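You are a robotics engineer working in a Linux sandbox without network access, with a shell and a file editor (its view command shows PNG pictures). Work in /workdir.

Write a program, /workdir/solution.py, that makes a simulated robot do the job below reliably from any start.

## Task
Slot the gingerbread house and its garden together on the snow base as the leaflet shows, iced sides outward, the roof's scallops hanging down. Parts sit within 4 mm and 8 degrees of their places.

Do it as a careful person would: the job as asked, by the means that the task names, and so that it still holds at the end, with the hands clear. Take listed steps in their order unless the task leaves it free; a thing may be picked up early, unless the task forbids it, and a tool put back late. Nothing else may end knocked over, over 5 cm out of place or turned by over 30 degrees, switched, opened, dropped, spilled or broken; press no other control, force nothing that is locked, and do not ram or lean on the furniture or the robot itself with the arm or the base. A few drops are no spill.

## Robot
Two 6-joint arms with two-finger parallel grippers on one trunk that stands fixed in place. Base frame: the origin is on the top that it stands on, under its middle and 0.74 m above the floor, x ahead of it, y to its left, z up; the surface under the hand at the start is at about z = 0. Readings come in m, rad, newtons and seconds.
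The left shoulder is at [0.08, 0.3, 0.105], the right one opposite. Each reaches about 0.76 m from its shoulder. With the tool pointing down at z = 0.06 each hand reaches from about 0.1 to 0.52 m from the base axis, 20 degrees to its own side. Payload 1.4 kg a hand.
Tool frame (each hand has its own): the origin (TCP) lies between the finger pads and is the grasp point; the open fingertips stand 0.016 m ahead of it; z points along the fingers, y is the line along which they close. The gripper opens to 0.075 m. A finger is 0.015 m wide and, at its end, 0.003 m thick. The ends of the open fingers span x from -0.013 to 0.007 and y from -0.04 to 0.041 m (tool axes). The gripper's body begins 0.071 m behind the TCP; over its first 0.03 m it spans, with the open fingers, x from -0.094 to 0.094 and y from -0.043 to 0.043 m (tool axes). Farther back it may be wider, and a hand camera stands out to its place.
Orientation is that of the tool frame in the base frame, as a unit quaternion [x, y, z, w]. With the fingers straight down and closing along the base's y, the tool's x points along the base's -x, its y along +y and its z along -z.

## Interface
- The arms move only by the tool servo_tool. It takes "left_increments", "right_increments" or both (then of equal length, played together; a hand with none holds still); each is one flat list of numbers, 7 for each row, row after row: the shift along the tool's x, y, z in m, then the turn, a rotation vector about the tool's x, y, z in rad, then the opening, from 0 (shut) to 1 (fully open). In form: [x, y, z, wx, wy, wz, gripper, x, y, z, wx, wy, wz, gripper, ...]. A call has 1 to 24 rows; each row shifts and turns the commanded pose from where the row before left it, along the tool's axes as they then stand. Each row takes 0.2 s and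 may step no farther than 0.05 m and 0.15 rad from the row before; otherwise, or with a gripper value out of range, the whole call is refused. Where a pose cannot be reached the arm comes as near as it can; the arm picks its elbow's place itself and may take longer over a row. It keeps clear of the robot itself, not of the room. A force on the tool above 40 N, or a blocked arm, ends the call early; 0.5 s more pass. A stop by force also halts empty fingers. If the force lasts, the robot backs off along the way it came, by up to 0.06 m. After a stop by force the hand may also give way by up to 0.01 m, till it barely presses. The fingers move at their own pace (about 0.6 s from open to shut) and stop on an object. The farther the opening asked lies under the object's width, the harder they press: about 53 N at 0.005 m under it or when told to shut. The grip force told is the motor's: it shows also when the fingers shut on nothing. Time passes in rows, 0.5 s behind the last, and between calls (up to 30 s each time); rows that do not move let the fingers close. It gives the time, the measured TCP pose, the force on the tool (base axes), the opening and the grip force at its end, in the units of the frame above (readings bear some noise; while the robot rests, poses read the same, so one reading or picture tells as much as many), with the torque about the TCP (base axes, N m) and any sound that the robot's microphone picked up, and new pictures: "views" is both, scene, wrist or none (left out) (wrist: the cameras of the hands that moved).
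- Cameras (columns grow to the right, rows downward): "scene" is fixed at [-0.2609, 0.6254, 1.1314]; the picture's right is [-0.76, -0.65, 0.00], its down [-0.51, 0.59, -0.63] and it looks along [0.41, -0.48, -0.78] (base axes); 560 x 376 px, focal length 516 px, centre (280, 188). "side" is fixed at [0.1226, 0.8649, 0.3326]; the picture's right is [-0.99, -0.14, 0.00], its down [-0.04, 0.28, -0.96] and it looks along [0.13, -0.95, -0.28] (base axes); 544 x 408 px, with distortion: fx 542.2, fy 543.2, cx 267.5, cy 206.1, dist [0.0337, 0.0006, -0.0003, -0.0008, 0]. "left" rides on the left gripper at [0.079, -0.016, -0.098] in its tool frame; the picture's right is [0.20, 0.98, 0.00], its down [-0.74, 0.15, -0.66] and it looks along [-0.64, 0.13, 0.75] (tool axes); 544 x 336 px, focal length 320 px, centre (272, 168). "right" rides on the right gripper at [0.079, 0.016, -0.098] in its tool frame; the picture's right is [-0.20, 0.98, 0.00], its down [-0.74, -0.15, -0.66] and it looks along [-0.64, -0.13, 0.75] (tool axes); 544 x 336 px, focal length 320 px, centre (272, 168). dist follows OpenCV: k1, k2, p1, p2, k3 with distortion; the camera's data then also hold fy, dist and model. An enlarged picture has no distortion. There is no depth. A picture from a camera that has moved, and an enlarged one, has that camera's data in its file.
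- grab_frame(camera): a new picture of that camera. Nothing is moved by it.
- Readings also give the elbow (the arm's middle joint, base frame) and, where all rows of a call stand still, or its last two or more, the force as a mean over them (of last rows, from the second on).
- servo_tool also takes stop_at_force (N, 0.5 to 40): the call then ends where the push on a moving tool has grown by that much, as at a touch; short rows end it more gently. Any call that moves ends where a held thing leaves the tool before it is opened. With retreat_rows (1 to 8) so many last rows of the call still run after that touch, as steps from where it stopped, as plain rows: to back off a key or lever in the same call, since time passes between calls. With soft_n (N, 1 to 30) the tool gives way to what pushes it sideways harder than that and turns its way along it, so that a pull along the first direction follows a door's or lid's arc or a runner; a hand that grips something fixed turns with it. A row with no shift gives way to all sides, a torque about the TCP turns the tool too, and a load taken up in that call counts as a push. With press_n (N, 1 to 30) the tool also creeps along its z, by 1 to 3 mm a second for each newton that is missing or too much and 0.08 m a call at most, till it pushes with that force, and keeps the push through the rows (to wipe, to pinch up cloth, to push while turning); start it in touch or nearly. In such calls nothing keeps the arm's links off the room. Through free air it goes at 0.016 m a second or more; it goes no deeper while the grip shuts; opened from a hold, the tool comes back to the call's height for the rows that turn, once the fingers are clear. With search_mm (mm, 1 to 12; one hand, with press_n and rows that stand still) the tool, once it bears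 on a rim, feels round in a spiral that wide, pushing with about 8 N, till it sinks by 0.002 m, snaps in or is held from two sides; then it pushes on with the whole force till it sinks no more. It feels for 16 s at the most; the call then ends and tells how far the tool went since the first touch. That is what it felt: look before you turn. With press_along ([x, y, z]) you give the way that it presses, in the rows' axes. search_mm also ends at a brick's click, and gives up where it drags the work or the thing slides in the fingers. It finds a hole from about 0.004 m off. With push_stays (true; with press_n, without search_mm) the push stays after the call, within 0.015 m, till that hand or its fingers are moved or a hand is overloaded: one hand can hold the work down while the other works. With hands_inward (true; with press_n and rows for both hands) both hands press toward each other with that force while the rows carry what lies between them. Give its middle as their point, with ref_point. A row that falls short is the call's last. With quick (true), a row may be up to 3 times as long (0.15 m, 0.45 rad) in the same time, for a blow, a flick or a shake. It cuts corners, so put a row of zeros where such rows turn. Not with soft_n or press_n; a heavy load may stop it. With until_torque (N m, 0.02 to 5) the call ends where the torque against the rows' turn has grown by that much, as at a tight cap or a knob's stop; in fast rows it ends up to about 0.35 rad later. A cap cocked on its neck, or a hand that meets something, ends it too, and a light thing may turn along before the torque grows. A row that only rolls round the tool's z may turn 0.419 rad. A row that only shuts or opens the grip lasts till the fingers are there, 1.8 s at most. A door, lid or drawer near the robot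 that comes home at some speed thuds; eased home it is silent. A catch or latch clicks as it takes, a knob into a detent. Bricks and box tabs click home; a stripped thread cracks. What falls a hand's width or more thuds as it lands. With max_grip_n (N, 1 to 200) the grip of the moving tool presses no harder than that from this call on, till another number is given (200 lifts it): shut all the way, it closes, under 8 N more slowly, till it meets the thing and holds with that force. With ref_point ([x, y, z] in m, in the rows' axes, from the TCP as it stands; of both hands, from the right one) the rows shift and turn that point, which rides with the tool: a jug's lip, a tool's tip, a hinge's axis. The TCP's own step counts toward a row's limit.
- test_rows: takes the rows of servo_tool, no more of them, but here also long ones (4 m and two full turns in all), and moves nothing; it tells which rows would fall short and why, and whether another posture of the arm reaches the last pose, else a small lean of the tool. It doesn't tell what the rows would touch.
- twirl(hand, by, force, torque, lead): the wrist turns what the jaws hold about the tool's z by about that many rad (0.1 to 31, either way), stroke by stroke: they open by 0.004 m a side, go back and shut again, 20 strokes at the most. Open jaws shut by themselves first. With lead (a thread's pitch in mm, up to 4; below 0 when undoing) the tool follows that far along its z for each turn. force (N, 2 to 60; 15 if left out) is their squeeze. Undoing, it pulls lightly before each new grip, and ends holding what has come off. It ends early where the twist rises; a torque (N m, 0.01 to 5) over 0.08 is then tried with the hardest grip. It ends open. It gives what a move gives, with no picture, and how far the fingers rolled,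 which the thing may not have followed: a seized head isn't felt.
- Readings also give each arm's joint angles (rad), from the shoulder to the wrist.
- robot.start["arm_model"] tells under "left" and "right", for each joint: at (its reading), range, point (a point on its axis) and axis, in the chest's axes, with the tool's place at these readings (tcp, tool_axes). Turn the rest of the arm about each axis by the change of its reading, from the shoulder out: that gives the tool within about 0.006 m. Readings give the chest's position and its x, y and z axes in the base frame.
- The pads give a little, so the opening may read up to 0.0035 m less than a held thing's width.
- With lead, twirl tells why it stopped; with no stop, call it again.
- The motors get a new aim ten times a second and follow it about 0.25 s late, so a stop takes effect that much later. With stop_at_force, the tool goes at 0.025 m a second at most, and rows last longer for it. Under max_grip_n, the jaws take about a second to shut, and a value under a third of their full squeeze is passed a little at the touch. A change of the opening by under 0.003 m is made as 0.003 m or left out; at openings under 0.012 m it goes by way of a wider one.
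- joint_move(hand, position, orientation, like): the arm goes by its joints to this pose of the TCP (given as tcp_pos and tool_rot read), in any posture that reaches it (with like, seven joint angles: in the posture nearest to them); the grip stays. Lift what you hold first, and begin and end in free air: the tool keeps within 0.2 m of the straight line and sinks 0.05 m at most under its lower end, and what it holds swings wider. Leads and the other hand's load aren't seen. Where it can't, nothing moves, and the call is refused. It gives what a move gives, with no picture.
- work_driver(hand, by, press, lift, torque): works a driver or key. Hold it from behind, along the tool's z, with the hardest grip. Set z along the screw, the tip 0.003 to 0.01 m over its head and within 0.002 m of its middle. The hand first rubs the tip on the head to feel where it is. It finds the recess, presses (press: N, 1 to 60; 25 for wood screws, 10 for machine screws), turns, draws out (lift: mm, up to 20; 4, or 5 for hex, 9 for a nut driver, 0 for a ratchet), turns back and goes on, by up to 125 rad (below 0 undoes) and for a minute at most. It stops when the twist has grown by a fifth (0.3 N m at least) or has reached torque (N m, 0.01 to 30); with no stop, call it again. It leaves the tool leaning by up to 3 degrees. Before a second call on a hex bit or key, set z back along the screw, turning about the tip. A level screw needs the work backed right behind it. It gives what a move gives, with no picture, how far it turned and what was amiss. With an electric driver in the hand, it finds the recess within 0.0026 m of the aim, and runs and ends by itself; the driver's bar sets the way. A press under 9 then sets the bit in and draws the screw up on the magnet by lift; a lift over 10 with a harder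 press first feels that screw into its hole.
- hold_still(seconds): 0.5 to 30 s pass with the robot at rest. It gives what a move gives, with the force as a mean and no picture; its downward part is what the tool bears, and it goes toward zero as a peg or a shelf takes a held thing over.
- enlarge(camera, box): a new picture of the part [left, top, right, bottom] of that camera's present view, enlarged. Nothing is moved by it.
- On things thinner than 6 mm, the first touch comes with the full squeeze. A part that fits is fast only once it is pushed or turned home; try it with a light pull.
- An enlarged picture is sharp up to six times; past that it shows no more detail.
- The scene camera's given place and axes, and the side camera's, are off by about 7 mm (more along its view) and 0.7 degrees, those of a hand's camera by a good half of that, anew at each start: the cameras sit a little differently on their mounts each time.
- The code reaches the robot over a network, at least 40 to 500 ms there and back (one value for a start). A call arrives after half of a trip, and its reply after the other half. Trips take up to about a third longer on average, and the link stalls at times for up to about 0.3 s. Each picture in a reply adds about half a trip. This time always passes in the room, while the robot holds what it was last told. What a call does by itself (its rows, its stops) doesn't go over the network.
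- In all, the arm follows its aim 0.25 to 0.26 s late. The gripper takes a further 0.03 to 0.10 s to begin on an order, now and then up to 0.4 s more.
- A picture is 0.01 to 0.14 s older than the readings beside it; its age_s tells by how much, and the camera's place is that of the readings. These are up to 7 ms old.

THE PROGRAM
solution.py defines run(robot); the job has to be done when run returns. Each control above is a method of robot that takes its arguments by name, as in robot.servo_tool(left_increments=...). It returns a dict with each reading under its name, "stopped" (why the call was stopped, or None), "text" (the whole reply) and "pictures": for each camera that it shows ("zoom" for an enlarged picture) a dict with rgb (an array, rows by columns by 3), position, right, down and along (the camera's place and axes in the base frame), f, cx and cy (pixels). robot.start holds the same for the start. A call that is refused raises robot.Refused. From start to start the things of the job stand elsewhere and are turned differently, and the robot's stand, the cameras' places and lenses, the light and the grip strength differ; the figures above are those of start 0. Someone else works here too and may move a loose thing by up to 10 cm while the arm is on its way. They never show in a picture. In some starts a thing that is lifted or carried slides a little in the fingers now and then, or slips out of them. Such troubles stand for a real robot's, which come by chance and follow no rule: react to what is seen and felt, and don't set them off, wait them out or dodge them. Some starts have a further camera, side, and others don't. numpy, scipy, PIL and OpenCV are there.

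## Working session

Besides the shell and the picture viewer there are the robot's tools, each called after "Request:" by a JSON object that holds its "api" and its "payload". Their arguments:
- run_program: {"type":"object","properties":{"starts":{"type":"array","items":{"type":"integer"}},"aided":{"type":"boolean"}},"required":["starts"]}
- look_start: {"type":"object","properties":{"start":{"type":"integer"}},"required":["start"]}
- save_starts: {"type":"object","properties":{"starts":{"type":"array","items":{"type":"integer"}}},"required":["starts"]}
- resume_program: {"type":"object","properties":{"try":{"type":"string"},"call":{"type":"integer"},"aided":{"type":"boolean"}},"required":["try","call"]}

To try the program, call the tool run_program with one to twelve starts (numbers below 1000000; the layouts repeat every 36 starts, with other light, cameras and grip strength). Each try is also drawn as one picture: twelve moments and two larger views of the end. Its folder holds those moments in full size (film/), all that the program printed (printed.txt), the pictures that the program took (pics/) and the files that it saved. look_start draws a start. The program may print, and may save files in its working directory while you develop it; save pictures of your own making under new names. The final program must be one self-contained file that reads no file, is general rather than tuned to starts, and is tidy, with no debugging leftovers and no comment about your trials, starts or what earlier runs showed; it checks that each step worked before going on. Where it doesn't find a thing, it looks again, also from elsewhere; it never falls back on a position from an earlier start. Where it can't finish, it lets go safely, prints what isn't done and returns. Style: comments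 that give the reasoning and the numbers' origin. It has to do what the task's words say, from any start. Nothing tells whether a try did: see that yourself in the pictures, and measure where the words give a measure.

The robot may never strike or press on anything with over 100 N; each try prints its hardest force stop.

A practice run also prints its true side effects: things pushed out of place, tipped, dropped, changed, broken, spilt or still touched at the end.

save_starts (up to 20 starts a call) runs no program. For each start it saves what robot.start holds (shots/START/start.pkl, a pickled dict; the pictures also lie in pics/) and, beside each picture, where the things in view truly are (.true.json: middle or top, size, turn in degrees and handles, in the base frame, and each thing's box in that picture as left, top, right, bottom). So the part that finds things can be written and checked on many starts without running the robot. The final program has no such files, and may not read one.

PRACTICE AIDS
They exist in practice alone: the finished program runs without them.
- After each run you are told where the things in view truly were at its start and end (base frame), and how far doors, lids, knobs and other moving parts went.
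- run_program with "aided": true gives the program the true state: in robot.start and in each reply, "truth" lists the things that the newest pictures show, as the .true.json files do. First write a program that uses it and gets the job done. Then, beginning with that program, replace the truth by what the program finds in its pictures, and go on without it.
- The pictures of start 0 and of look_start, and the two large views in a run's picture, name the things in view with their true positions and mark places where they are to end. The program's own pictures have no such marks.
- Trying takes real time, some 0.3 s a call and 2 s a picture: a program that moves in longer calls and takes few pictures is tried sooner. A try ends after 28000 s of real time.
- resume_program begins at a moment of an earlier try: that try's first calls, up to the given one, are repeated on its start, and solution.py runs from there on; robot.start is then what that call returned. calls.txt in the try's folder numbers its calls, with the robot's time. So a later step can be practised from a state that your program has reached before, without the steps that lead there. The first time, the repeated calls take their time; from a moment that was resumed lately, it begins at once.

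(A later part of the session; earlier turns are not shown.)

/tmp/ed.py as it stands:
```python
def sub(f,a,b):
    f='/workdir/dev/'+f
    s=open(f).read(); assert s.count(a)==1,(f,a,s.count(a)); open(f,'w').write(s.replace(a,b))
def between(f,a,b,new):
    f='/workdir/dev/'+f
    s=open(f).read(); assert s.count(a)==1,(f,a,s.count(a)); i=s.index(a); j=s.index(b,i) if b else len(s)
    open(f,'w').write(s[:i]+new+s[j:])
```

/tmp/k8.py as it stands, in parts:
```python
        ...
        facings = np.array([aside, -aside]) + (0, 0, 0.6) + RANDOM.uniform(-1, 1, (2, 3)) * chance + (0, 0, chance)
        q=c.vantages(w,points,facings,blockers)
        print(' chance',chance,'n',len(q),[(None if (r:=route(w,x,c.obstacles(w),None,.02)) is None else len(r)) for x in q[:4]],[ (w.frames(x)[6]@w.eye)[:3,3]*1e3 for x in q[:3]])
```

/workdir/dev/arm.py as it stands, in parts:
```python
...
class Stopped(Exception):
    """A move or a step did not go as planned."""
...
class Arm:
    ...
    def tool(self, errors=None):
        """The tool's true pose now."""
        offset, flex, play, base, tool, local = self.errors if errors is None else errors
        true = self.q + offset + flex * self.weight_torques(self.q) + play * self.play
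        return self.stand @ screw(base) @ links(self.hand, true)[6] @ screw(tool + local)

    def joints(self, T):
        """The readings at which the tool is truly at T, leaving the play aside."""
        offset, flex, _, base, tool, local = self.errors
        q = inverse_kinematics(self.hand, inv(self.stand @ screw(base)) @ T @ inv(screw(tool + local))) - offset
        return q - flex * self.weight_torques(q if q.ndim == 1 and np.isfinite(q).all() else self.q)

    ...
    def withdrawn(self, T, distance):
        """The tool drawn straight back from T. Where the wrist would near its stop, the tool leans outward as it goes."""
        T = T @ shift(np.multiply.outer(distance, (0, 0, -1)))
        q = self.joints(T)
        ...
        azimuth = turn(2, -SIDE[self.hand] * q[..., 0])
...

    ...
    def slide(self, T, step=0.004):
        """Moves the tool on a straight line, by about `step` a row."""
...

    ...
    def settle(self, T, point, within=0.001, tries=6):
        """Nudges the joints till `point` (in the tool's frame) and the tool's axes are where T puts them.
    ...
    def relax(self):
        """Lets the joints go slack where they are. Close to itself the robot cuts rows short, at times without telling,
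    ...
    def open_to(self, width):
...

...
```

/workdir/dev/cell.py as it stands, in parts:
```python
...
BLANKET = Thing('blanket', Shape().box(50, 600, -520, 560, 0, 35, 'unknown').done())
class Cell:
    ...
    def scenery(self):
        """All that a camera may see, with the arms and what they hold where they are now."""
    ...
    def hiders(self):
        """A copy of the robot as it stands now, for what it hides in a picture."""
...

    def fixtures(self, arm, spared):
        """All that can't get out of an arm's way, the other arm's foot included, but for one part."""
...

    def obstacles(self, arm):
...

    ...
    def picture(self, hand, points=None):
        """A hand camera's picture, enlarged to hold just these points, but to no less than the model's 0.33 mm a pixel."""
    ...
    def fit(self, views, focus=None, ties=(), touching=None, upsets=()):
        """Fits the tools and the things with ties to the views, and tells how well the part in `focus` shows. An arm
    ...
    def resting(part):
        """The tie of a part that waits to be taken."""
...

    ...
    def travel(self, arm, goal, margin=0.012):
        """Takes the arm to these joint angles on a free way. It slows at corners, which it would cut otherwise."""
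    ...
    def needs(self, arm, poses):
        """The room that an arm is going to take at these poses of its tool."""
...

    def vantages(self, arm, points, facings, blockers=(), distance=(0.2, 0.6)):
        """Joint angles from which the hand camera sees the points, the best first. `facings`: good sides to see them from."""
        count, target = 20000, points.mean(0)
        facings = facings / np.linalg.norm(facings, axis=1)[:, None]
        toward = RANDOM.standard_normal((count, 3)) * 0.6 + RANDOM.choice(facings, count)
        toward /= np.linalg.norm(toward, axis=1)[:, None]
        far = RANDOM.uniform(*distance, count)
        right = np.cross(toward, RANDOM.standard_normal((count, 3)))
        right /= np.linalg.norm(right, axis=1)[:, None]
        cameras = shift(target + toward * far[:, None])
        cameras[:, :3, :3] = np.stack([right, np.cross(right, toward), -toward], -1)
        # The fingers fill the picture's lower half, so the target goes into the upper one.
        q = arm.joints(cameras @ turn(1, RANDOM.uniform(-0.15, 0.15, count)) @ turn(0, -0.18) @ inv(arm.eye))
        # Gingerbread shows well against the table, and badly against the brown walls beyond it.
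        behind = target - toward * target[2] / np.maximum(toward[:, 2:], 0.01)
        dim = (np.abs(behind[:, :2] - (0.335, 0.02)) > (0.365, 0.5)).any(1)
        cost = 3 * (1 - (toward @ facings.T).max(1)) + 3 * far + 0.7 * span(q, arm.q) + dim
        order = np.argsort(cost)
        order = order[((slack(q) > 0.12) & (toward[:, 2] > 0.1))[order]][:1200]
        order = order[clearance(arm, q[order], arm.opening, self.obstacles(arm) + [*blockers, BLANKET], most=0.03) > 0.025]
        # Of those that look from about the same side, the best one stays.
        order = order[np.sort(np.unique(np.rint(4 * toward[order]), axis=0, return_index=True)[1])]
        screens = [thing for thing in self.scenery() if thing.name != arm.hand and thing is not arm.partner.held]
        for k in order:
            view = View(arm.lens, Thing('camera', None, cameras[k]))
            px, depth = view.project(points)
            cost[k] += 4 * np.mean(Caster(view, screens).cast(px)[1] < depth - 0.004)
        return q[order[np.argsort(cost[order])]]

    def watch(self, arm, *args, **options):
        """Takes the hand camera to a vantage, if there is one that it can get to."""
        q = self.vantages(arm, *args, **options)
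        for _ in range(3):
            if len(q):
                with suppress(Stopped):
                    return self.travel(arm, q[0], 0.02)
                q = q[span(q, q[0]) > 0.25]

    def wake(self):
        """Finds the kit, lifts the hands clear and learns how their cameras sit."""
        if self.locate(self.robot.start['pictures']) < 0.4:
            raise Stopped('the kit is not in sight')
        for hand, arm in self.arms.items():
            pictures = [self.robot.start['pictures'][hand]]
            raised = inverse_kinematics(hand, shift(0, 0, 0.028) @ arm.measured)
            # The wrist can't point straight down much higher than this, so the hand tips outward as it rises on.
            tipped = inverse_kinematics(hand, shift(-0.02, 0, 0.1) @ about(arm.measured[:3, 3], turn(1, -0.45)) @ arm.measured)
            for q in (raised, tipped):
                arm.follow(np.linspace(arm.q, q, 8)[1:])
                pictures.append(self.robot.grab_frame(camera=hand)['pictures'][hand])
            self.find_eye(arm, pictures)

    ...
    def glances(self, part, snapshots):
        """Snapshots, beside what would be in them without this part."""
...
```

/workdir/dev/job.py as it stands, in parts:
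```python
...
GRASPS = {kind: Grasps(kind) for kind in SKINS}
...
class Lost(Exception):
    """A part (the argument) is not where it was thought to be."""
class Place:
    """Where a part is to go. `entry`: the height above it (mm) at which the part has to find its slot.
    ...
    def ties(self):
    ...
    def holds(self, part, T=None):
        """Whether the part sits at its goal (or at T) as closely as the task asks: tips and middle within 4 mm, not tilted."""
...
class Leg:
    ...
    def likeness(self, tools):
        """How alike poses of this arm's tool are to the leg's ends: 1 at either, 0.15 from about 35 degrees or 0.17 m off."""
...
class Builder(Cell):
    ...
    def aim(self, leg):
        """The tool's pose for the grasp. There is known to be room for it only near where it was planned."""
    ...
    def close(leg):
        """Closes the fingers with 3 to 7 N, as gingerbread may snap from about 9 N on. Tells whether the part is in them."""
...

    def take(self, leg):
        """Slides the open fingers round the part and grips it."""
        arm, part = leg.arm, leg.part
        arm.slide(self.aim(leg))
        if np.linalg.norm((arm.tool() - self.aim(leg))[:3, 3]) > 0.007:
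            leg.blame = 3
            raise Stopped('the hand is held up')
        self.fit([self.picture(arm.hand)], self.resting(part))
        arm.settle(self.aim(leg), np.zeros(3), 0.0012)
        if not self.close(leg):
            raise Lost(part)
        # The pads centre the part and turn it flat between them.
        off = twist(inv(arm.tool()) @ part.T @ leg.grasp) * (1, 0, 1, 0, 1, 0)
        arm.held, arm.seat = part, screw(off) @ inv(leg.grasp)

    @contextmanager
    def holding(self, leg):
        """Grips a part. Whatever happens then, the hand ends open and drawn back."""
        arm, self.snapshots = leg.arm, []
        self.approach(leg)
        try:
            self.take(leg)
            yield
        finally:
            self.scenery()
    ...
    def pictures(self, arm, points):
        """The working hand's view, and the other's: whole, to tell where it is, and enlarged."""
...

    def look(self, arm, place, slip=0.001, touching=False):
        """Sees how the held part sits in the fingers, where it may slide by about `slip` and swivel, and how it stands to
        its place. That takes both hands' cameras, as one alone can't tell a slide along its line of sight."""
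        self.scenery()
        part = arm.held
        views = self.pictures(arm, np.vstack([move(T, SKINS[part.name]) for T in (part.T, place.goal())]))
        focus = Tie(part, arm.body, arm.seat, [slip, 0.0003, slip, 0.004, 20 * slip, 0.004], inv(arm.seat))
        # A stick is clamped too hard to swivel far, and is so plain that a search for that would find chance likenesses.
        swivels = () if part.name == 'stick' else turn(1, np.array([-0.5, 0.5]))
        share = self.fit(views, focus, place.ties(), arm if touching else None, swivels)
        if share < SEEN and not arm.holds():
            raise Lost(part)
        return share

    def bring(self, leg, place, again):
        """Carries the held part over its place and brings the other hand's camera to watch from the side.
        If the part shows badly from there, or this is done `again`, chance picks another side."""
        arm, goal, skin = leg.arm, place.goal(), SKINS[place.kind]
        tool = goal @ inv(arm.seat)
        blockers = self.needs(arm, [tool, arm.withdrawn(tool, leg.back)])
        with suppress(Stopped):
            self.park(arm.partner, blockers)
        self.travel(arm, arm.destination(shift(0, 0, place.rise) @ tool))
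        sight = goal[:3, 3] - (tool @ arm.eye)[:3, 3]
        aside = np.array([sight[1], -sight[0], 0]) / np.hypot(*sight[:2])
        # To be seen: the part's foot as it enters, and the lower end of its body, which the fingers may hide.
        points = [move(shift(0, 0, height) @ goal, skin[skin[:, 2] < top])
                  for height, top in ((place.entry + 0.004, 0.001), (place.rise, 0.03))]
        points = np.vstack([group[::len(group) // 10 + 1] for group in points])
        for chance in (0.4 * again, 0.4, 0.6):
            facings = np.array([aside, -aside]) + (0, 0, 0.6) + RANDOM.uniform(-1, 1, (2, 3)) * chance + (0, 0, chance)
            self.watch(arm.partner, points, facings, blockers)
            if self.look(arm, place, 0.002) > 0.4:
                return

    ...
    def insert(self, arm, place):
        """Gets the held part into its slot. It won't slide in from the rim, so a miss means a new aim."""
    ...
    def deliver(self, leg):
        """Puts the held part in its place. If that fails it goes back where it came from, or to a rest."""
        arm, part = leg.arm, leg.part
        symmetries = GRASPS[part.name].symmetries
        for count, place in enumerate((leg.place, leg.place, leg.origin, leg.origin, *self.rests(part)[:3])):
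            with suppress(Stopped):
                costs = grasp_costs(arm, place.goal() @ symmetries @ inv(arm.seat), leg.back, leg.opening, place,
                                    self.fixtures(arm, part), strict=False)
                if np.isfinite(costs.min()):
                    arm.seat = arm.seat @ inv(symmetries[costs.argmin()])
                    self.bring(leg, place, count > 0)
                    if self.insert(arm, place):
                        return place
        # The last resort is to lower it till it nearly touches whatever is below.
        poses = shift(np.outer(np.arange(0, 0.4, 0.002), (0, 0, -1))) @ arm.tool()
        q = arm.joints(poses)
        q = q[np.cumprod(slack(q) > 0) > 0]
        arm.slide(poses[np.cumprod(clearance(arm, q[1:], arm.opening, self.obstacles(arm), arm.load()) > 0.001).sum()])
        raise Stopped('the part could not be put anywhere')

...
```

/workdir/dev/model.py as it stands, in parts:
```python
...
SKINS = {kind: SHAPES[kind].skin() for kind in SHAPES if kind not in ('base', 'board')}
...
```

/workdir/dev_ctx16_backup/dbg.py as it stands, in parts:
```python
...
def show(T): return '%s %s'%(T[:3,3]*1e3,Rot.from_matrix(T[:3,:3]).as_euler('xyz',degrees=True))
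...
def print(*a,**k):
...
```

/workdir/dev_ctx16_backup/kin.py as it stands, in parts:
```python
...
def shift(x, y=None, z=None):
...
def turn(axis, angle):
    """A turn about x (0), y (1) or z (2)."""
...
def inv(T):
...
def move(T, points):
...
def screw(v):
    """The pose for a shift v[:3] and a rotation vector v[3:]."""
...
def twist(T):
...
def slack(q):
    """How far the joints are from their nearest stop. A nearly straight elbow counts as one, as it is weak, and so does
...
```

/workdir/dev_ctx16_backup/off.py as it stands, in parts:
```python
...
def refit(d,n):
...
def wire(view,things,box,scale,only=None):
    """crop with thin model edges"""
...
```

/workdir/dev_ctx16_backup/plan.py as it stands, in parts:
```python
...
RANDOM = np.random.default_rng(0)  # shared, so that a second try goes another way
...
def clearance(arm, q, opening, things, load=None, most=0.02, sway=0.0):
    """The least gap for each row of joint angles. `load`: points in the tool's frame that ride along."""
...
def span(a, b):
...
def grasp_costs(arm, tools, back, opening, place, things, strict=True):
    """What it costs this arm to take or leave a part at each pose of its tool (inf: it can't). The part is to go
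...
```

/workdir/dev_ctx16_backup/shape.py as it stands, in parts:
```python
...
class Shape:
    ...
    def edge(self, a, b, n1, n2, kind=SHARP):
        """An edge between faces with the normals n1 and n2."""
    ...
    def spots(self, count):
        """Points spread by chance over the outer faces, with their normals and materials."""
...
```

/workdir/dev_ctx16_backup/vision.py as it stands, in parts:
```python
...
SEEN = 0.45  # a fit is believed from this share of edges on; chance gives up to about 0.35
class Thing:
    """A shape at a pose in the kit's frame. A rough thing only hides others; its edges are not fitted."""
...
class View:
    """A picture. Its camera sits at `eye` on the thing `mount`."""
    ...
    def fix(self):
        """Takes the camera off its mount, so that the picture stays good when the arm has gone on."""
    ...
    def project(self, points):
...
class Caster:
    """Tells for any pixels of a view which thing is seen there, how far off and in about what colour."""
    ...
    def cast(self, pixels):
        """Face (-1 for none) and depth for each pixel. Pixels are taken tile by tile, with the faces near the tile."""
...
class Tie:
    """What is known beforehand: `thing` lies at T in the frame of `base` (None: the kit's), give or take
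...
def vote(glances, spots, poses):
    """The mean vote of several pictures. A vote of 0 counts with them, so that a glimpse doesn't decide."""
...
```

```bash
cd /workdir/dev; timeout 500 python3 /tmp/k8.py 2>&1 | cut -c1-260
```

```text
067_start44 147 worker right fence [238.  85.  17.] [0. 0. 0.] watcher q [ 0.  -0.5  1.4  1.1  1.6  0. ] gap now [50.]
 chance 0 n 6 [None, None, None, 5] [array([-13.8, 151.8, 211.2]), array([ 10. , 222.2, 269.4]), array([-37.4, 143.8, 173. ])]
 chance 0.4 n 5 [5, None, 4, None] [array([-19.9, 135.8, 188.6]), array([-14.5, 137.3, 269.6]), array([  3.9, 245.8, 258.3])]
 chance 0.6 n 3 [None, None, None] [array([ -0.9, 160.8, 265.5]), array([-56.3, 150.5, 175.7]), array([  4.7, 257.9, 194.2])]
067_start40 169 worker left fence [ 238.8 -153.4   10.2] [0.3 0.  0. ] watcher q [-0.  -0.5  1.4  1.1  1.6 -0. ] gap now [50.]
 chance 0 n 0 [] []
 chance 0.4 n 0 [] []
 chance 0.6 n 0 [] []
066_start42 38 worker right window [242.  252.3  15.4] [ 0.3 -0.6 -0.4] watcher q [-0.3 -0.4  1.4  1.1  1.6 -0. ] gap now [50.]
 chance 0 n 0 [] []
 chance 0.4 n 0 [] []
 chance 0.6 n 0 [] []
064_start3 128 worker right stick [301.6  48.9  14.5] [-0.4  0.3  0.2] watcher q [ 0.  -0.4  1.5  1.1  1.6  0. ] gap now [50.]
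 chance 0 n 0 [] []
 chance 0.4 n 2 [3, 3] [array([374.3, 194.1, 319.8]), array([435.5, 246.4, 233.9])]
 chance 0.6 n 0 [] []
```

```bash
cd /workdir/dev; cat > /tmp/e2.py <<'E'
import sys;sys.path.insert(0,'/tmp')
from ed import *
sub('cell.py',"""        order = order[((slack(q) > 0.12) & (toward[:, 2] > 0.1))[order]][:1200]
        order = order[clearance(arm, q[order], arm.opening, self.obstacles(arm) + [*blockers, BLANKET], most=0.03) > 0.025]
""","""        order = order[((slack(q) > 0.12) & (toward[:, 2] > 0.1))[order]]
        # The worse ones are tested for room only where few of the best have any.
        free, things = np.zeros(count, bool), self.obstacles(arm) + [*blockers, BLANKET]
        for chunk in np.split(order, range(1200, len(order), 1200)):
            if free.sum() < 60:
                free[chunk] = clearance(arm, q[chunk], arm.opening, things, most=0.03) > 0.025
        order = order[free[order]]
        print('N',(slack(q) > 0.12).sum(),free.sum())
""")
sub('cell.py',"distance=(0.2, 0.6)):","distance=(0.2, 0.7)):")
E
python3 /tmp/e2.py; sed -i 's/for x in q\[:3\]\])/for x in q[:2]],"%.0fs"%(time.time()-t))/; s/        q=c.vantages/        t=time.time();q=c.vantages/' /tmp/k8.py; timeout 550 python3 /tmp/k8.py 2>&1 | cut -c1-220
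```

```text
067_start44 147 worker right fence [238.  85.  17.] [0. 0. 0.] watcher q [ 0.  -0.5  1.4  1.1  1.6  0. ] gap now [50.]
N 649 6
 chance 0 n 3 [None, 5, 4] [array([-24.2, 148.7, 167.8]), array([-29.9, 132.9, 212.6])] 33s
N 580 3
 chance 0.4 n 1 [5] [array([-21.9, 168.2, 257.6])] 17s
N 637 3
 chance 0.6 n 3 [4, None, 4] [array([-20.1, 117.1, 156.1]), array([ 12.8, 249. , 259.1])] 36s
067_start40 169 worker left fence [ 238.8 -153.4   10.2] [0.3 0.  0. ] watcher q [-0.  -0.5  1.4  1.1  1.6 -0. ] gap now [50.]
N 515 0
 chance 0 n 0 [] [] 0s
N 513 0
 chance 0.4 n 0 [] [] 0s
N 681 0
 chance 0.6 n 0 [] [] 0s
066_start42 38 worker right window [242.  252.3  15.4] [ 0.3 -0.6 -0.4] watcher q [-0.3 -0.4  1.4  1.1  1.6 -0. ] gap now [50.]
N 352 0
 chance 0 n 0 [] [] 0s
N 406 0
 chance 0.4 n 0 [] [] 0s
N 296 0
 chance 0.6 n 0 [] [] 0s
064_start3 128 worker right stick [301.6  48.9  14.5] [-0.4  0.3  0.2] watcher q [ 0.  -0.4  1.5  1.1  1.6  0. ] gap now [50.]
N 530 0
 chance 0 n 0 [] [] 0s
N 963 2
 chance 0.4 n 2 [3, 3] [array([317.8, 303.2, 273.7]), array([420.1, 271.2, 270.3])] 2s
N 1128 2
 chance 0.6 n 2 [3, 3] [array([333.4, 298.7, 249.9]), array([379.9, 254.9, 271.1])] 2s
```

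```bash
cd /workdir/dev; cat kin.py | sed -n '/^LOW/,/^def/p' | head -20; grep -n "LOW\|HIGH" kin.py | head; cat > /tmp/k9.py <<'E'
import sys,warnings;sys.path.insert(0,'/workdir/dev');warnings.simplefilter('ignore')
from off import *
for d,n,pn in [('067_start44',147,'left fence'),('067_start40',169,None),('066_start42',38,None),('064_start3',128,None)]:
    c,views,a,k=refit(d,n);arm=c.arms[views[0].mount.name];w=arm.partner;c.scenery()
    place=[p for p in c.places if p.name==pn][0] if pn else Place('origin',arm.held.name,shift(0,0,-.024)@arm.held.T,10)
    goal,skin=place.goal(),SKINS[place.kind];tool=goal@inv(arm.seat)
    blockers=c.needs(arm,[tool,arm.withdrawn(tool,.04)])
    target=goal[:3,3]+(0,0,.02)
    count=200000
    toward=RANDOM.standard_normal((count,3));toward[:,2]=np.abs(toward[:,2]);toward/=np.linalg.norm(toward,axis=1)[:,None]
    far=RANDOM.uniform(.2,.7,count)
    right = np.cross(toward, RANDOM.standard_normal((count, 3)));right /= np.linalg.norm(right, axis=1)[:, None]
    cameras = shift(target + toward * far[:, None]);cameras[:, :3, :3] = np.stack([right, np.cross(right, toward), -toward], -1)
    for wide in (0,1):
      t=time.time()
      q = w.joints(cameras @ turn(1, RANDOM.uniform(-1,1, count)*(.15,.55)[wide]) @ turn(0, -0.18+RANDOM.uniform(-.15,.15,count)*wide) @ inv(w.eye))
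      ok=((slack(q)>.12)&(toward[:,2]>.1)).nonzero()[0];t=time.time()-t
      things=c.obstacles(w)+[*blockers,BLANKET]
      g=np.concatenate([clearance(w,q[ch],w.opening,things,most=.03) for ch in np.array_split(ok,8)])
      print(d,n,'wide',wide,'%.1fs'%t,'reach',len(ok),'gap>25',(g>.025).sum(),'>15',(g>.015).sum(),'>5',(g>.005).sum())
      f=ok[g>.025]
      if len(f): print('   az',np.histogram(np.degrees(np.arctan2(toward[f,1],toward[f,0])),np.arange(-180,181,30))[0],'far',np.percentile(far[f],[5,50,95])*1e3,'el',np.percentile(np.degrees(np.arcsin(toward[f,2])),[5,50,95]),'q',np.median(q[f],0))
    sight = goal[:3, 3] - (tool @ arm.eye)[:3, 3];print('   worker cam az',np.degrees(np.arctan2(-sight[1],-sight[0])),'worker q',arm.q)
E
timeout 550 python3 /tmp/k9.py 2>&1 | cut -c1-220
```

```text
LOW = np.array([-2.583, -1.536, 0.035, -1.536, 0.035, -2.059])
HIGH = np.array([3.019, 2.059, 3.054, 1.536, 3.107, 2.059])
UPPER_ARM, FOREARM, WRIST, HAND = 0.264, np.array([0.245, 0, 0.06]), 0.074, np.array([-0.044, 0, -0.1663])


def shift(x, y=None, z=None):
10:LOW = np.array([-2.583, -1.536, 0.035, -1.536, 0.035, -2.059])
11:HIGH = np.array([3.019, 2.059, 3.054, 1.536, 3.107, 2.059])
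115:    room = np.min([np.minimum(q - LOW, HIGH - q).min(-1), q[..., 2] - 0.55, 5 * (out - 0.04)], 0)
067_start44 147 wide 0 0.2s reach 6918 gap>25 52 >15 118 >5 255
   az [ 0  0  0  0  0  0  0  1  0  5 11 35] far [279.7 318.9 345.2] el [11.2 27.2 35.7] q [ 1.7 -0.7  2.2  1.3  2.   1.1]
067_start44 147 wide 1 0.2s reach 7992 gap>25 188 >15 338 >5 562
   az [ 2  0  0  0  0  0  6 21 35 22 13 89] far [291.8 343.7 406.8] el [11.4 28.1 51.9] q [ 1.5 -0.4  2.2  1.2  1.7  1.1]
   worker cam az -99.3673615387051 worker q [ 1.1  0.5  1.3  1.1  1.5 -0.3]
067_start40 169 wide 0 0.2s reach 5060 gap>25 1 >15 10 >5 30
   az [1 0 0 0 0 0 0 0 0 0 0 0] far [284.8 284.8 284.8] el [25. 25. 25.] q [ 1.6 -0.5  2.3  1.4  2.1  1.2]
067_start40 169 wide 1 0.2s reach 6127 gap>25 14 >15 40 >5 133
   az [4 0 3 0 2 0 0 0 0 0 0 5] far [282.2 332.1 383.8] el [ 8.4 34.9 53. ] q [ 1.5 -0.4  2.2  1.3  1.8  0.7]
   worker cam az 96.57045046356811 worker q [ 1.2  0.8  0.8  1.2  1.5 -0.4]
066_start42 38 wide 0 0.2s reach 3171 gap>25 0 >15 0 >5 0
066_start42 38 wide 1 0.2s reach 4698 gap>25 62 >15 103 >5 179
   az [ 1  0  0  0  0  2  8  9 16 21  5  0] far [261.8 303.4 352.4] el [23.5 47.5 67.9] q [-0.7 -0.2  2.   1.3  1.2  1.2]
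   worker cam az -97.01613189414596 worker q [ 1.2  0.8  0.9  0.7  1.4 -0.4]
064_start3 128 wide 0 0.2s reach 8090 gap>25 11 >15 25 >5 64
   az [0 0 0 0 0 0 0 3 7 1 0 0] far [301.3 331.9 359.1] el [24.4 41.6 58.1] q [-0.5  0.1  2.2  1.3  0.5  1.7]
064_start3 128 wide 1 0.2s reach 9221 gap>25 218 >15 354 >5 506
   az [ 3  1  0  0  0  0  0 16 99 87  7  5] far [294.4 373.1 456.8] el [12.3 41.4 76.9] q [-0.3 -0.1  1.9  1.3  0.8  0.9]
   worker cam az -53.96466588657344 worker q [ 1.3  0.7  1.1  1.2  2.1 -1.6]
```

```bash
cd /workdir/dev; cat > /tmp/e3.py <<'E'
import sys;sys.path.insert(0,'/tmp')
from ed import *
between('cell.py',"    def vantages(self","    def wake(self",'''    def vantages(self, arm, points, facings, blockers=(), distance=(0.2, 0.6)):
        """Joint angles from which the hand camera sees the points, the best first. `facings`: good sides to see them from."""
        target, facings = points.mean(0), facings / np.linalg.norm(facings, axis=1)[:, None]
        things = self.obstacles(arm) + [*blockers, BLANKET]
        # Where there is little room, any side will do, and the target may lie near the picture's edge.
        for count, spread, squint in ((20000, 0.6, 0.15), (150000, 2, 0.5)):
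            toward = RANDOM.standard_normal((count, 3)) * spread + RANDOM.choice(facings, count)
            toward /= np.linalg.norm(toward, axis=1)[:, None]
            far, aside = RANDOM.uniform(*distance, count), RANDOM.uniform(-squint, squint, count)
            right = np.cross(toward, RANDOM.standard_normal((count, 3)))
            right /= np.linalg.norm(right, axis=1)[:, None]
            cameras = shift(target + toward * far[:, None])
            cameras[:, :3, :3] = np.stack([right, np.cross(right, toward), -toward], -1)
            # The fingers fill the picture's lower half, so the target goes into the upper one.
            cameras = cameras @ turn(1, aside) @ turn(0, -0.18)
            q = arm.joints(cameras @ inv(arm.eye))
            # Gingerbread shows well against the table, and badly against the brown walls beyond it.
            behind = target - toward * target[2] / np.maximum(toward[:, 2:], 0.01)
            dim = (np.abs(behind[:, :2] - (0.335, 0.02)) > (0.365, 0.5)).any(1)
            cost = 3 * (1 - (toward @ facings.T).max(1)) + 3 * far + 0.7 * span(q, arm.q) + dim + 3 * aside ** 2
            order = np.argsort(cost)
            order = order[((slack(q) > 0.12) & (toward[:, 2] > 0.1))[order]][:count // 16]
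            order = np.concatenate([rows[clearance(arm, q[rows], arm.opening, things, most=0.03) > 0.025]
                                    for rows in np.array_split(order, len(order) // 1500 + 1)])
            # Of those that look from about the same side, the best one stays.
            order = order[np.sort(np.unique(np.rint(4 * toward[order]), axis=0, return_index=True)[1])]
            if len(order) >= 6:
                break
        screens = [thing for thing in self.scenery() if thing.name != arm.hand and thing is not arm.partner.held]
        hidden = np.ones(count)
        for k in order:
            view = View(arm.lens, Thing('camera', None, cameras[k]))
            px, depth = view.project(points)
            hidden[k] = np.mean((Caster(view, screens).cast(px)[1] < depth - 0.004) | ((px < 0) | (px > view.size)).any(1))
        order = order[hidden[order] < 0.9]
        return q[order[np.argsort((cost + 4 * hidden)[order])]]

    def watch(self, arm, *args, **options):
        """Takes the hand camera to a vantage, and tells whether there was one that it could get to."""
        q = self.vantages(arm, *args, **options)
        for _ in range(3):
            if len(q):
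                with suppress(Stopped):
                    self.travel(arm, q[0], 0.02)
                    return True
                q = q[span(q, q[0]) > 0.25]
        return False

''')
E
python3 /tmp/e3.py; timeout 570 python3 /tmp/k8.py 2>&1 | cut -c1-220
```

```text
067_start44 147 worker right fence [238.  85.  17.] [0. 0. 0.] watcher q [ 0.  -0.5  1.4  1.1  1.6  0. ] gap now [50.]
 chance 0 n 6 [None, 5, 4, 4] [array([-13.8, 151.8, 211.2]), array([-23.9, 102.7, 143. ])] 48s
 chance 0.4 n 32 [4, 5, None, None] [array([ -5.3, 180. , 246.4]), array([ -3.2, 209.9, 214.8])] 67s
 chance 0.6 n 26 [None, None, 3, 4] [array([  1.7, 221.2, 195. ]), array([-26. , 150.5, 210. ])] 61s
067_start40 169 worker left fence [ 238.8 -153.4   10.2] [0.3 0.  0. ] watcher q [-0.  -0.5  1.4  1.1  1.6 -0. ] gap now [50.]
 chance 0 n 4 [None, 3, None, 4] [array([  17.1, -209. ,  158.4]), array([ 394.2, -284.2,  271.6])] 45s
 chance 0.4 n 8 [4, None, 3, None] [array([ 417.5, -255.1,  205.3]), array([ 58.9, -90.9, 256.4])] 44s
 chance 0.6 n 4 [3, None, None, 3] [array([ 433.6, -239.2,  219.4]), array([ -56.7, -156.9,  143. ])] 28s
066_start42 38 worker right window [242.  252.3  15.4] [ 0.3 -0.6 -0.4] watcher q [-0.3 -0.4  1.4  1.1  1.6 -0. ] gap now [50.]
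 chance 0 n 9 [2, 3, 3, 2] [array([ 73.5, 403. , 154. ]), array([104.9, 458.6, 195.6])] 3s
 chance 0.4 n 9 [3, 2, 4, 2] [array([403.2, 252.5, 290.3]), array([ 59.1, 423.2, 145. ])] 4s
 chance 0.6 n 8 [2, 3, 2, 2] [array([111.8, 463.9, 196.9]), array([372.9, 371.5, 268.5])] 3s
064_start3 128 worker right stick [301.6  48.9  14.5] [-0.4  0.3  0.2] watcher q [ 0.  -0.4  1.5  1.1  1.6  0. ] gap now [50.]
 chance 0 n 19 [3, 2, 3, 3] [array([370.7, 242. , 240.2]), array([300.3, 296.6, 167.1])] 6s
 chance 0.4 n 23 [2, 2, 3, 3] [array([366.7, 318.5, 257.2]), array([345.1, 299.3, 162.4])] 6s
 chance 0.6 n 17 [2, 2, 3, 2] [array([336.9, 273.8, 235.4]), array([367.9, 297.9, 216.7])] 6s
```

```bash
cd /workdir/dev; cat > /tmp/e4.py <<'E'
import sys;sys.path.insert(0,'/tmp')
from ed import *
between('cell.py',"        screens = [thing for thing in self.scenery() if thing.name != arm.hand","    def wake(self",'''        cost = cost[order] + 4 * self.hidden(arm, cameras[order], points)
        return q[order[np.argsort(cost)]]

    def hidden(self, arm, cameras, points):
        """For each pose of this arm's camera, the share of the points that it can't see."""
        screens = [thing for thing in self.scenery() if thing.name != arm.hand and thing is not arm.partner.held]
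        shares = []
        for T in cameras:
            view = View(arm.lens, Thing('camera', None, T))
            px, depth = view.project(points)
            inside = ((px > 0) & (px < view.size)).all(1) & (depth > 0)
            shares.append(1 - np.sum(Caster(view, screens).cast(px[inside])[1] > depth[inside] - 0.004) / len(points)
                          if inside.any() else 1)
        return np.array(shares)

    def watch(self, arm, *args, **options):
        """Takes the hand camera to a vantage, if there is one that it can get to."""
        q = self.vantages(arm, *args, **options)
        for _ in range(3):
            if len(q):
                with suppress(Stopped):
                    return self.travel(arm, q[0], 0.02)
                q = q[span(q, q[0]) > 0.25]

''')
E
python3 /tmp/e4.py; sed -n '/^class Caster/,/^class Probes/p' vision.py | head -70; cat > /tmp/h1.py <<'E'
import sys,warnings,glob,re;sys.path.insert(0,'/workdir/dev');warnings.simplefilter('ignore')
from off import *
import collections
R=collections.defaultdict(list)
for d in ['067_start40','067_start44','067_start74','067_start43']:
    for f in sorted(glob.glob(f'/workdir/runs/{d}/f*.pkl'))[::2]:
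        n=int(f[-7:-4]);c,views,a,k=refit(d,n);arm=c.arms[views[0].mount.name]
        if not arm.held or len(views)<2: continue
        c.scenery();w=arm.partner;S=SKINS[arm.held.name]
        h=c.hidden(w,[w.body.T@w.eye],move(arm.held.T,S[::len(S)//60+1]))[0]
        R[arm.held.name].append(h)
        if h>.75: print(d,n,arm.held.name,'%.2f'%h)
for k,v in R.items(): print(k,len(v),np.round(np.percentile(v,[0,25,50,75,90,100]),2).tolist())
E
timeout 570 python3 /tmp/h1.py | tail -70
```

```text
class Caster:
    """Tells for any pixels of a view which thing is seen there, how far off and in about what colour."""

    def __init__(self, view, things):
        self.view = view
        eye = inv(view.T)
        quads, colours, owners, unknown = [], [], [], []
        for k, thing in enumerate(things):
            shape = thing.shape
            up = shape.normals @ thing.T[2, :3]
            quads.append(move(eye @ thing.T, shape.quads))
            # The light comes from above: upright faces get about 0.6 of the brightness of level ones.
            light = 0.6 + 0.4 * np.sqrt(np.maximum(up, 0)) + 0.15 * np.minimum(up, 0)
            colours.append(LOG_COLOUR[shape.materials] + np.log(light)[:, None])
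            owners.append(np.full(len(up), k))
            unknown.append(shape.materials == UNKNOWN)
        q = np.concatenate(quads)
        normal = np.cross(q[:, 2] - q[:, 0], q[:, 3] - q[:, 1])
        offset = np.einsum('ij,ij->i', normal, q[:, 0])
        ahead = q[..., 2] > 1e-3
        px = q[..., :2] / np.maximum(q[..., 2:], 1e-3) * view.f + view.c
        low = np.where(ahead.all(1)[:, None], px.min(1), -1e9)
        high = np.where(ahead.all(1)[:, None], px.max(1), 1e9)
        keep = (offset < -1e-14) & ahead.any(1) & (high > -20).all(1) & (low < view.size + 20).all(1)
        q, self.low, self.high = q[keep], low[keep], high[keep]
        self.planes = np.concatenate([np.cross(np.roll(q, -1, 1), q), (normal[keep] / offset[keep, None])[:, None]], 1)
        self.colours = np.vstack([np.concatenate(colours)[keep], LOG_COLOUR[MATERIALS.index('table')]])
        self.owners = np.append(np.concatenate(owners)[keep], -1)
        self.unknown = np.append(np.concatenate(unknown)[keep], False)

    def cast(self, pixels):
        """Face (-1 for none) and depth for each pixel. Pixels are taken tile by tile, with the faces near the tile."""
        flat = pixels.reshape(-1, 2)
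        rays = np.c_[(flat - self.view.c) / self.view.f, np.ones(len(flat))]
        face, depth = np.full(len(flat), -1), np.full(len(flat), 9.0)
        tile = (np.floor(flat / 40) @ (1, 1000)).astype(int)
        order = np.argsort(tile, kind='stable')
        for group in np.split(order, np.nonzero(np.diff(tile[order]))[0] + 1) if len(flat) else []:
            near = np.nonzero((self.high >= flat[group].min(0)).all(1) & (self.low <= flat[group].max(0)).all(1))[0]
            if len(near):
                d = (self.planes[near].reshape(-1, 3) @ rays[group].T).reshape(len(near), 5, -1)
                nearness = np.where(d[:, :4].min(1) >= -1e-13, d[:, 4], 0)
                best, value = nearness.argmax(0), nearness.max(0)
                face[group] = np.where(value > 0, near[best], -1)
                depth[group] = 1 / np.maximum(value, 1 / 9)
        return face.reshape(pixels.shape[:-1]), depth.reshape(pixels.shape[:-1])


class Probes:
067_start40 38 window 1.00
067_start40 40 window 1.00
067_start40 169 fence 1.00
067_start40 171 fence 1.00
067_start40 173 fence 1.00
067_start40 175 fence 1.00
067_start40 177 fence 1.00
067_start40 179 fence 1.00
067_start40 181 fence 1.00
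067_start44 147 fence 1.00
067_start44 149 fence 1.00
067_start44 151 fence 1.00
067_start44 153 fence 1.00
067_start44 155 fence 1.00
067_start44 157 fence 1.00
067_start44 159 fence 1.00
067_start43 38 window 1.00
067_start43 40 window 1.00
067_start43 116 gumdrop 0.81
wall 17 [0.03, 0.03, 0.03, 0.08, 0.13, 0.17]
window 23 [0.07, 0.12, 0.28, 0.44, 1.0, 1.0]
door 16 [0.07, 0.09, 0.09, 0.1, 0.14, 0.14]
roof 22 [0.0, 0.03, 0.08, 0.11, 0.13, 0.14]
ridge 11 [0.11, 0.14, 0.17, 0.17, 0.19, 0.19]
gumdrop 29 [0.17, 0.42, 0.5, 0.58, 0.67, 0.81]
chimney 10 [0.26, 0.33, 0.42, 0.46, 0.47, 0.54]
stick 18 [0.23, 0.27, 0.44, 0.53, 0.61, 0.74]
tree 8 [0.19, 0.2, 0.26, 0.31, 0.33, 0.34]
man 8 [0.14, 0.18, 0.18, 0.2, 0.21, 0.21]
fence 30 [0.1, 0.17, 0.45, 1.0, 1.0, 1.0]
```

```bash
cd /workdir/dev; cat > /tmp/e5.py <<'E'
import sys;sys.path.insert(0,'/tmp')
from ed import *
sub('cell.py',"""            shares.append(1 - np.sum(Caster(view, screens).cast(px[inside])[1] > depth[inside] - 0.004) / len(points)
                          if inside.any() else 1)
""","""            shares.append(1 - np.sum(Caster(view, screens).cast(px[inside])[1] > depth[inside] - 0.004) / len(points))
""")
between('job.py',"    def look(self","    def bring(self",'''    def is_watched(self, arm):
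        """Whether the other hand's camera has the held part in sight."""
        self.scenery()
        other, skin = arm.partner, SKINS[arm.held.name]
        return self.hidden(other, [other.body.T @ other.eye], move(arm.held.T, skin[::len(skin) // 60 + 1]))[0] < 0.9

    def look(self, arm, place, slip=0.001, touching=False):
        """Sees how the held part sits in the fingers, where it may slide by about `slip` and swivel, and how it stands to
        its place. That takes both hands' cameras: one alone can't tell a slide along its line of sight, so is trusted less."""
        part, watched = arm.held, self.is_watched(arm)
        views = self.pictures(arm, np.vstack([move(T, SKINS[part.name]) for T in (part.T, place.goal())]))
        slip *= 1 if watched else 0.3
        focus = Tie(part, arm.body, arm.seat, [slip, 0.0003, slip, 0.004, 20 * slip, 0.004], inv(arm.seat))
        # A stick is clamped too hard to swivel far, and is so plain that a search for that would find chance likenesses.
        swivels = turn(1, np.array([-0.5, 0.5])) if watched and part.name != 'stick' else ()
        share = self.fit(views, focus, place.ties(), arm if touching else None, swivels)
        if share < SEEN and not arm.holds():
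            raise Lost(part)
        return share

''')
sub('job.py',"if self.look(arm, place, 0.002) > 0.4:","if self.look(arm, place, 0.002) > 0.4 and self.is_watched(arm):")
between('job.py',"    def take(self","    @contextmanager\n    def holding",'''    def options(self, leg, place):
        """What it costs to leave the part at a place, as it sits in the fingers, for each of its symmetries.
        It is let go a little above the place."""
        arm, part = leg.arm, leg.part
        tools = shift(0, 0, 0.002) @ place.goal() @ GRASPS[part.name].symmetries @ inv(arm.seat)
        return grasp_costs(arm, tools, leg.back, leg.opening, place, self.fixtures(arm, part), strict=False)

    def take(self, leg):
        """Slides the open fingers round the part and grips it, in a way that will do at the leg's other end too."""
        arm, part = leg.arm, leg.part

        def miss():
            return np.linalg.norm((arm.tool() - self.aim(leg))[:3, 3])
        arm.slide(self.aim(leg))
        if miss() > 0.007:
            leg.blame = 3
            raise Stopped('the hand is held up')
        self.fit([self.picture(arm.hand)], self.resting(part))
        for _ in range(3):
            arm.settle(self.aim(leg), np.zeros(3), 0.0012)
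            arm.relax()
            if miss() < 0.004:
                if not self.close(leg):
                    raise Lost(part)
                # The pads centre the part and turn it flat between them.
                off = twist(inv(arm.tool()) @ part.T @ leg.grasp) * (1, 0, 1, 0, 1, 0)
                arm.seat = screw(off) @ inv(leg.grasp)
                if np.isfinite(self.options(leg, leg.place).min()):
                    arm.held = part
                    return
                arm.open_to(leg.opening)
        leg.blame = 3
        raise Stopped('the hand does not get a good grip')

''')
sub('job.py',"""        symmetries = GRASPS[part.name].symmetries
        for count, place""","""        for count, place""")
sub('job.py',"""                costs = grasp_costs(arm, place.goal() @ symmetries @ inv(arm.seat), leg.back, leg.opening, place,
                                    self.fixtures(arm, part), strict=False)
                if np.isfinite(costs.min()):
                    arm.seat = arm.seat @ inv(symmetries[costs.argmin()])
""","""                costs = self.options(leg, place)
                if np.isfinite(costs.min()):
                    arm.seat = arm.seat @ inv(GRASPS[part.name].symmetries[costs.argmin()])
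""")
E
python3 /tmp/e5.py; sed -n 1040,1079p /workdir/runs/067_start40/log.txt | cut -c1-230; sed -n 498,529p /workdir/runs/067_start40/log.txt | cut -c1-200 | grep -v "^      "
```

```text
[1425 2445]   > look (3) r tips [ 2.9 -5.4 27.7  2.9 -5.4 27.7] rot [-0.6 -0.9 -1. ] F3.7 f[-0.9 -0.7 -0.6] 0.13
[1430 2455] fit 236 2.2s x4 share 0.33 | right f320 0.65 d[0.  0.  0.  0.5 0.1 0.2] | left f953 0.83 d[ 0.4 -0.1  1.   0.1 -2.7  1.1] | left f320 0.77 d[ 0.4 -0.1  1.   0.1 -2.7  1.1]
      gumdrop 0.33 at [427.4  21.4 168.4] [-0.7 -0.9 -1. ] sd [ 0.3  0.6  0.2 36.9  4.2  4.2]
      ridge 0.72 at [393.5  26.1 133.1] [0.2 0.2 0. ] sd [0.1 0.1 0.1 3.1 1.8 1.2] seat d[-0.  0. -0.  0.  0.  0.]
[1430 2455]   > look (3) r tips [ 2.9 -5.3 27.9  2.9 -5.3 27.9] rot [-0.6 -0.9 -1. ] F3.4 f[-0.3 -0.9 -0.5] 0.33
[1435 2465] fit 237 2.4s x4 share 0.16 | right f320 0.69 d[ 0.   0.1 -0.1  0.6 -0.2 -0.3] | left f761 0.65 d[ 0.2 -0.3  0.4 -1.8 -0.9 -2.1] | left f320 0.81 d[ 0.2 -0.3  0.4 -1.8 -0.9 -2.1]
      gumdrop 0.16 at [427.3  20.2 168.7] [-1.2 -0.9 -1. ] sd [ 0.3  1.6  0.5 37.6  4.2  4.2]
      ridge 0.63 at [393.5  26.  133.1] [0.2 0.1 0. ] sd [0.1 0.1 0.1 2.7 1.5 1.4] seat d[-0.  0. -0.  0.  0.  0.]
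[1435 2465]   > look (3) r tips [ 2.9 -5.1 27.9  2.9 -5.1 27.9] rot [-0.6 -0.9 -1. ] F3.3 f[ 0.4 -0.3 -0.6] 0.16
[1435 2465]   > bring (19) r tips [ 2.9 -5.1 27.9  2.9 -5.1 27.9] rot [-0.6 -0.9 -1. ] F3.3 f[ 0.4 -0.3 -0.6] 
[1436 2468]   settle (0) [-1.5 -0.   0.8 -3.7 -8.6 -0.1] (0.002, 3)
[1440 2472] fit 238 2.3s x4 share 0.26 | right f320 0.64 d[ 0.3  0.3 -0.1  0.1  0.  -0.4] | left f775 0.65 d[ 0.1 -0.1  0.1 -0.6 -1.1 -0.3] | left f320 0.81 d[ 0.1 -0.1  0.1 -0.6 -1.1 -0.3]
      gumdrop 0.26 at [425.4  25.  154.5] [-0.2 -0.2 -0.2] sd [ 0.3  0.5  0.3 18.4  4.2  4.3]
      ridge 0.60 at [393.6  25.9 133.1] [-0.  -0.1  0.2] sd [0.1 0.1 0.1 3.  1.4 1.4] seat d[-0.  0. -0.  0.  0.  0.]
[1440 2472]   > look (3) r tips [ 1.  -1.4 12.   1.  -1.4 12. ] rot [-0.4 -0.2 -0.4] F3.1 f[2.  1.1 1.2] 0.26
[1448 2485] fit 239 2.4s x4 share 0.20 | right f320 0.71 d[ 0.3  0.5 -0.1 -0.  -0.1 -0.1] | left f769 0.67 d[ 0.   0.   0.1 -0.3 -0.7 -0.4] | left f320 0.81 d[ 0.   0.   0.1 -0.3 -0.7 -0.4]
      gumdrop 0.20 at [423.5  25.6 154.7] [0.1 0.2 0. ] sd [ 0.3  1.1  0.3 19.6  4.2  4.3]
      ridge 0.61 at [393.5  25.9 133.1] [-0.1 -0.1  0.2] sd [0.1 0.1 0.1 3.  1.4 1.4] seat d[-0.  0. -0.  0.  0.  0.]
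[1448 2485]   > look (3) r tips [-0.7 -0.6 12.2 -0.7 -0.6 12.2] rot [-0.2  0.2 -0.2] F3.3 f[-0.1  0.7  0.7] 0.20
[1449 2489]   > dip (1) r tips [ 0.  -0.3  2.5  0.  -0.3  2.5] rot [-0.8  1.2 -0.1] F3.0 f[-2.8 -1.1  0.8] 
[1452 2492] fit 240 1.3s x2W share 0.49 | right f320 0.70 d[-0.1  0.6 -0.   2.3 -4.  -1.1] | left f782 0.66 d[ 0.1  0.1 -0.  -0.4 -1.  -0.2] | left f320 0.81 d[ 0.1  0.1 -0.  -0.4 -1.  -0.2]
      gumdrop 0.49 at [424.5  26.2 145.7] [-0.4  1.1 -0. ] sd [ 0.3  0.5  0.4 60.3 15.3 16.1]
      ridge 0.55 at [393.6  25.9 133.1] [-0.1 -0.2  0.2] sd [0.1 0.1 0.1 3.7 1.5 1.5] seat d[-1.5 -0.5 -1.2  0.7 -3.6 -0.2]
[1452 2492]   > look (3) r tips [ 0.5 -0.   4.5  0.5 -0.   4.5] rot [-0.6  1.2 -0.2] F3.0 f[-2.8 -1.1  0.8] 0.49
[1456 2500] fit 241 2.4s x4 share 0.31 | right f320 0.65 d[ 0.5 -0.3 -0.1 -0.2 -4.   2.2] | left f780 0.67 d[-0.1  0.1  0.   0.  -0.7 -0.5] | left f320 0.81 d[-0.1  0.1  0.   0.  -0.7 -0.5]
      gumdrop 0.31 at [424.3  28.3 145.7] [ 0.9 -0.   0.5] sd [ 0.2  0.8  0.3 19.4  4.2  4.9]
      ridge 0.52 at [393.6  25.6 133.1] [-0.2 -0.  -0.1] sd [0.1 0.1 0.1 3.7 1.4 1.4] seat d[-0.  0. -0.  0.  0.  0.]
[1456 2500]   > look (3) r tips [-0.5  2.6  3.9 -0.5  2.6  3.9] rot [ 0.4 -0.1  0.6] F3.6 f[6.7 2.9 2.7] 0.31
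[1456 2500]   > insert (21) r tips [-0.5  2.6  3.9 -0.5  2.6  3.9] rot [ 0.4 -0.1  0.6] F3.6 f[6.7 2.9 2.7] True
[1456 2500]   > deliver (40) r tips [-0.5  2.6  3.9 -0.5  2.6  3.9] rot [ 0.4 -0.1  0.6] F3.6 f[6.7 2.9 2.7] back gumdrop
[1461 2511] fit 242 1.1s x2 share 0.33 | right f320 0.70 d[ 0.3  0.3  0.2 -0.6  0.1  0.1] | left f789 0.67 d[-0.2  0.1 -0.1  0.  -0.5 -0.4] | left f320 0.78 d[-0.2  0.1 -0.1  0.  -0.5 -0.4]
      gumdrop 0.26 at [424.6  25.6 141.1] [ 0.   0.  -0.1] sd [ 0.5  0.6  0.4 28.9 42.2 29.8]
      ridge 0.60 at [393.5  25.7 133.1] [ 0.1 -0.1  0. ] sd [0.1 0.1 0.1 2.9 1.3 1.3]
[1468 2521] fit 243 0.1s x1 share 0.00 | left f320 0.79 d[ 0.2 -0.3  0.3 -0.6 -1.5 -0.4]
[1471 2525] fit 244 0.1s x1 share 0.00 | left f320 0.84 d[-0.6 -0.1  0.5  0.1 -2.2  0.8]
[1471 2525] polish 245 gumdrop 0.57 x1 [424.9  26.  140.9] [ 0.  -1.8 -0. ]
[1471 2525]   > confirm (10) back gumdrop [424.9  26.  140.9] [ 0.  -1.8 -0. ] 
[1471 2525]   > inspect (13) right tcp [ 288.9 -298.7  198.4] [178.3  34.4 176.9] open 74.9 F0.0 
[1471 2525]   > fill (206) back gumdrop [424.9  26.  140.9] [ 0.  -1.8 -0. ] 
[1471 2525] ===== right fence
[647 1127]   ! approach Lost ['gumdrop'] 
[647 1127] PRINT back gumdrop: the gumdrop is not where it should be
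[655 1139] fit 102 0.1s x1 share 0.00 | right f320 0.84 d[-0.2 -0.5  0.2  1.7 -0.3 -0.3]
[659 1144] fit 103 0.1s x1 share 0.00 | right f320 0.83 d[ 0.  -0.3  0.2  0.1 -1.3  0.3]
[659 1145]   > spot (0) gumdrop 0.65 [ 292.8 -287.6    9. ] [ 0.1  0.1 -3.7]
[663 1151] fit 104 0.1s x1 share 0.00 | right f320 0.84 d[ 0.   0.6  0.2 -2.5 -0.1 -0.3]
[666 1155] fit 105 0.1s x1 share 0.00 | right f320 0.87 d[-0.  -0.1  0.1  1.7 -0.4  1.4]
[666 1156]   > spot (0) gumdrop 0.77 [ 292.8 -287.6    9. ] [ 0.1  0.1 -3.7]
[666 1156] polish 106 gumdrop 0.77 x1 [ 292.8 -287.6    9. ] [ 0.1  0.1 -3.7]
[666 1156]   > find (19) gumdrop [ 292.8 -287.6    9. ] [ 0.1  0.1 -3.7] True
[666 1170]   > next_leg (19) back gumdrop EMPTY left [ 292.8 -287.6    9. ] [ 0.1  0.1 -3.7] -> rest [420. 390.   9.] [ 0.  0. 45.] grasp [-6.5  6.5 21.2] [-180.   45.  135.] w17
[674 1187] fit 107 0.4s x2 share 0.00 | left f320 0.47 d[-0.1  0.1  0.3  1.8 -0.1  2.6]
[674 1187]   > likeness (0) gumdrop [ 292.8 -287.6    9. ] [ 0.1  0.1 -3.7] -0.01
[674 1187]   ! approach Lost ['gumdrop'] 
[674 1187] PRINT back gumdrop: the gumdrop is not where it should be
[682 1199] fit 108 0.1s x1 share 0.00 | right f320 0.83 d[-0.3 -0.6 -0.   2.6 -2.7 -0.2]
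[685 1202] fit 109 0.1s x1 share 0.00 | right f320 0.83 d[ 0.2 -0.3  0.1  1.4  0.2  2. ]
[685 1203]   > spot (0) gumdrop 0.69 [ 292.8 -287.6    9. ] [ 0.1  0.1 -3.7]
[688 1207] fit 110 0.1s x1 share 0.00 | right f320 0.86 d[-0.3 -0.8  0.1  2.1 -0.5 -2.4]
[691 1211] fit 111 0.1s x1 share 0.00 | right f320 0.80 d[ 0.2 -0.1 -0.3  1.1 -0.1  0.1]
[691 1212]   > spot (0) gumdrop 0.82 [ 292.8 -287.6    9. ] [ 0.1  0.1 -3.7]
[691 1212] polish 112 gumdrop 0.84 x1 [ 292.6 -287.4    9.1] [ 0.1  0.1 -3.7]
[691 1212]   > find (17) gumdrop [ 292.6 -287.4    9.1] [ 0.1  0.1 -3.7] True
[691 1223]   > next_leg (17) back gumdrop EMPTY left [ 292.6 -287.4    9.1] [ 0.1  0.1 -3.7] -> rest [420. 390.   9.] [ 0.  0. 45.] grasp [-6.5  6.5 21.2] [-180.   45.  135.] w17
[699 1241] fit 113 0.4s x2 share 0.00 | left f320 0.51 d[-0.   0.   0.   2.2  0.1  2.7]
[699 1241]   > likeness (0) gumdrop [ 292.6 -287.4    9.1] [ 0.1  0.1 -3.7] -0.02
[699 1241]   ! approach Lost ['gumdrop'] 
[699 1241] PRINT back gumdrop: the gumdrop is not where it should be
[699 1241]   > fill (122) back gumdrop EMPTY 
[699 1241] ===== front gumdrop
```

```bash
cd /workdir/dev; cat > /tmp/c1.py <<'E'
import sys,warnings;sys.path.insert(0,'/workdir/dev');warnings.simplefilter('ignore')
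from off import *
c,views,a,k=refit('067_start40',244)
c.fit(views);c.snapshots.append((views[0].fix(),c.hiders()))
place=c.places[7];part=place.part;print(place.name,show(part.T),len(c.snapshots))
ims=[]
for v,rob in c.snapshots:
    p=v.project(move(part.T,part.shape.middle)[None])[0][0].astype(int)
    ims.append(wire(v,c.kit+c.parts,(p[0]-35,p[1]-35,p[0]+35,p[1]+35),6))
cv2.imwrite('/tmp/o.png',np.hstack(ims))
part.T=place.goal()
print('likeness at goal',c.likeness(part,c.snapshots))
gl=c.glances(part,c.snapshots);sp=part.shape.spots(80)
mid=shift(part.shape.middle)
d=RANDOM.uniform(-1,1,(3000,6))*(.009,.009,.005,1,1,0)+(0,0,.002,0,0,0)
P=np.array([part.T@mid@screw(x)@inv(mid) for x in d])
v=vote(gl,sp,P);o=np.argsort(-v)[:8]
for i in o: print('%.2f'%v[i],d[i,:3]*1e3,np.degrees(d[i,3:5]))
E
python3 /tmp/c1.py; grep -i "gumdrop" /workdir/runs/067_start40/*.txt | grep -v "log.txt\|printed" | head -5 | cut -c1-300
```

```text
back gumdrop [424.6  25.6 141.1] [ 0.   0.  -0.1] 2
likeness at goal 0.4904045339798512
0.64 [1.5 4.3 0.8] [-28.   14.8]
0.63 [ 2.5  4.4 -2.7] [-38.8   1.6]
0.62 [-0.7  5.   4.1] [-15.   -0.4]
0.62 [0.8 2.8 0.6] [-35.4  22.6]
0.62 [ 0.3  3.8 -0.7] [-47.1  19.2]
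0.62 [ 1.5  5.6 -1.6] [-48.   -4.7]
0.62 [ 0.4  4.7 -0.5] [-19.1  -5.8]
0.61 [1.  4.9 4.1] [-18.1  17.8]
```

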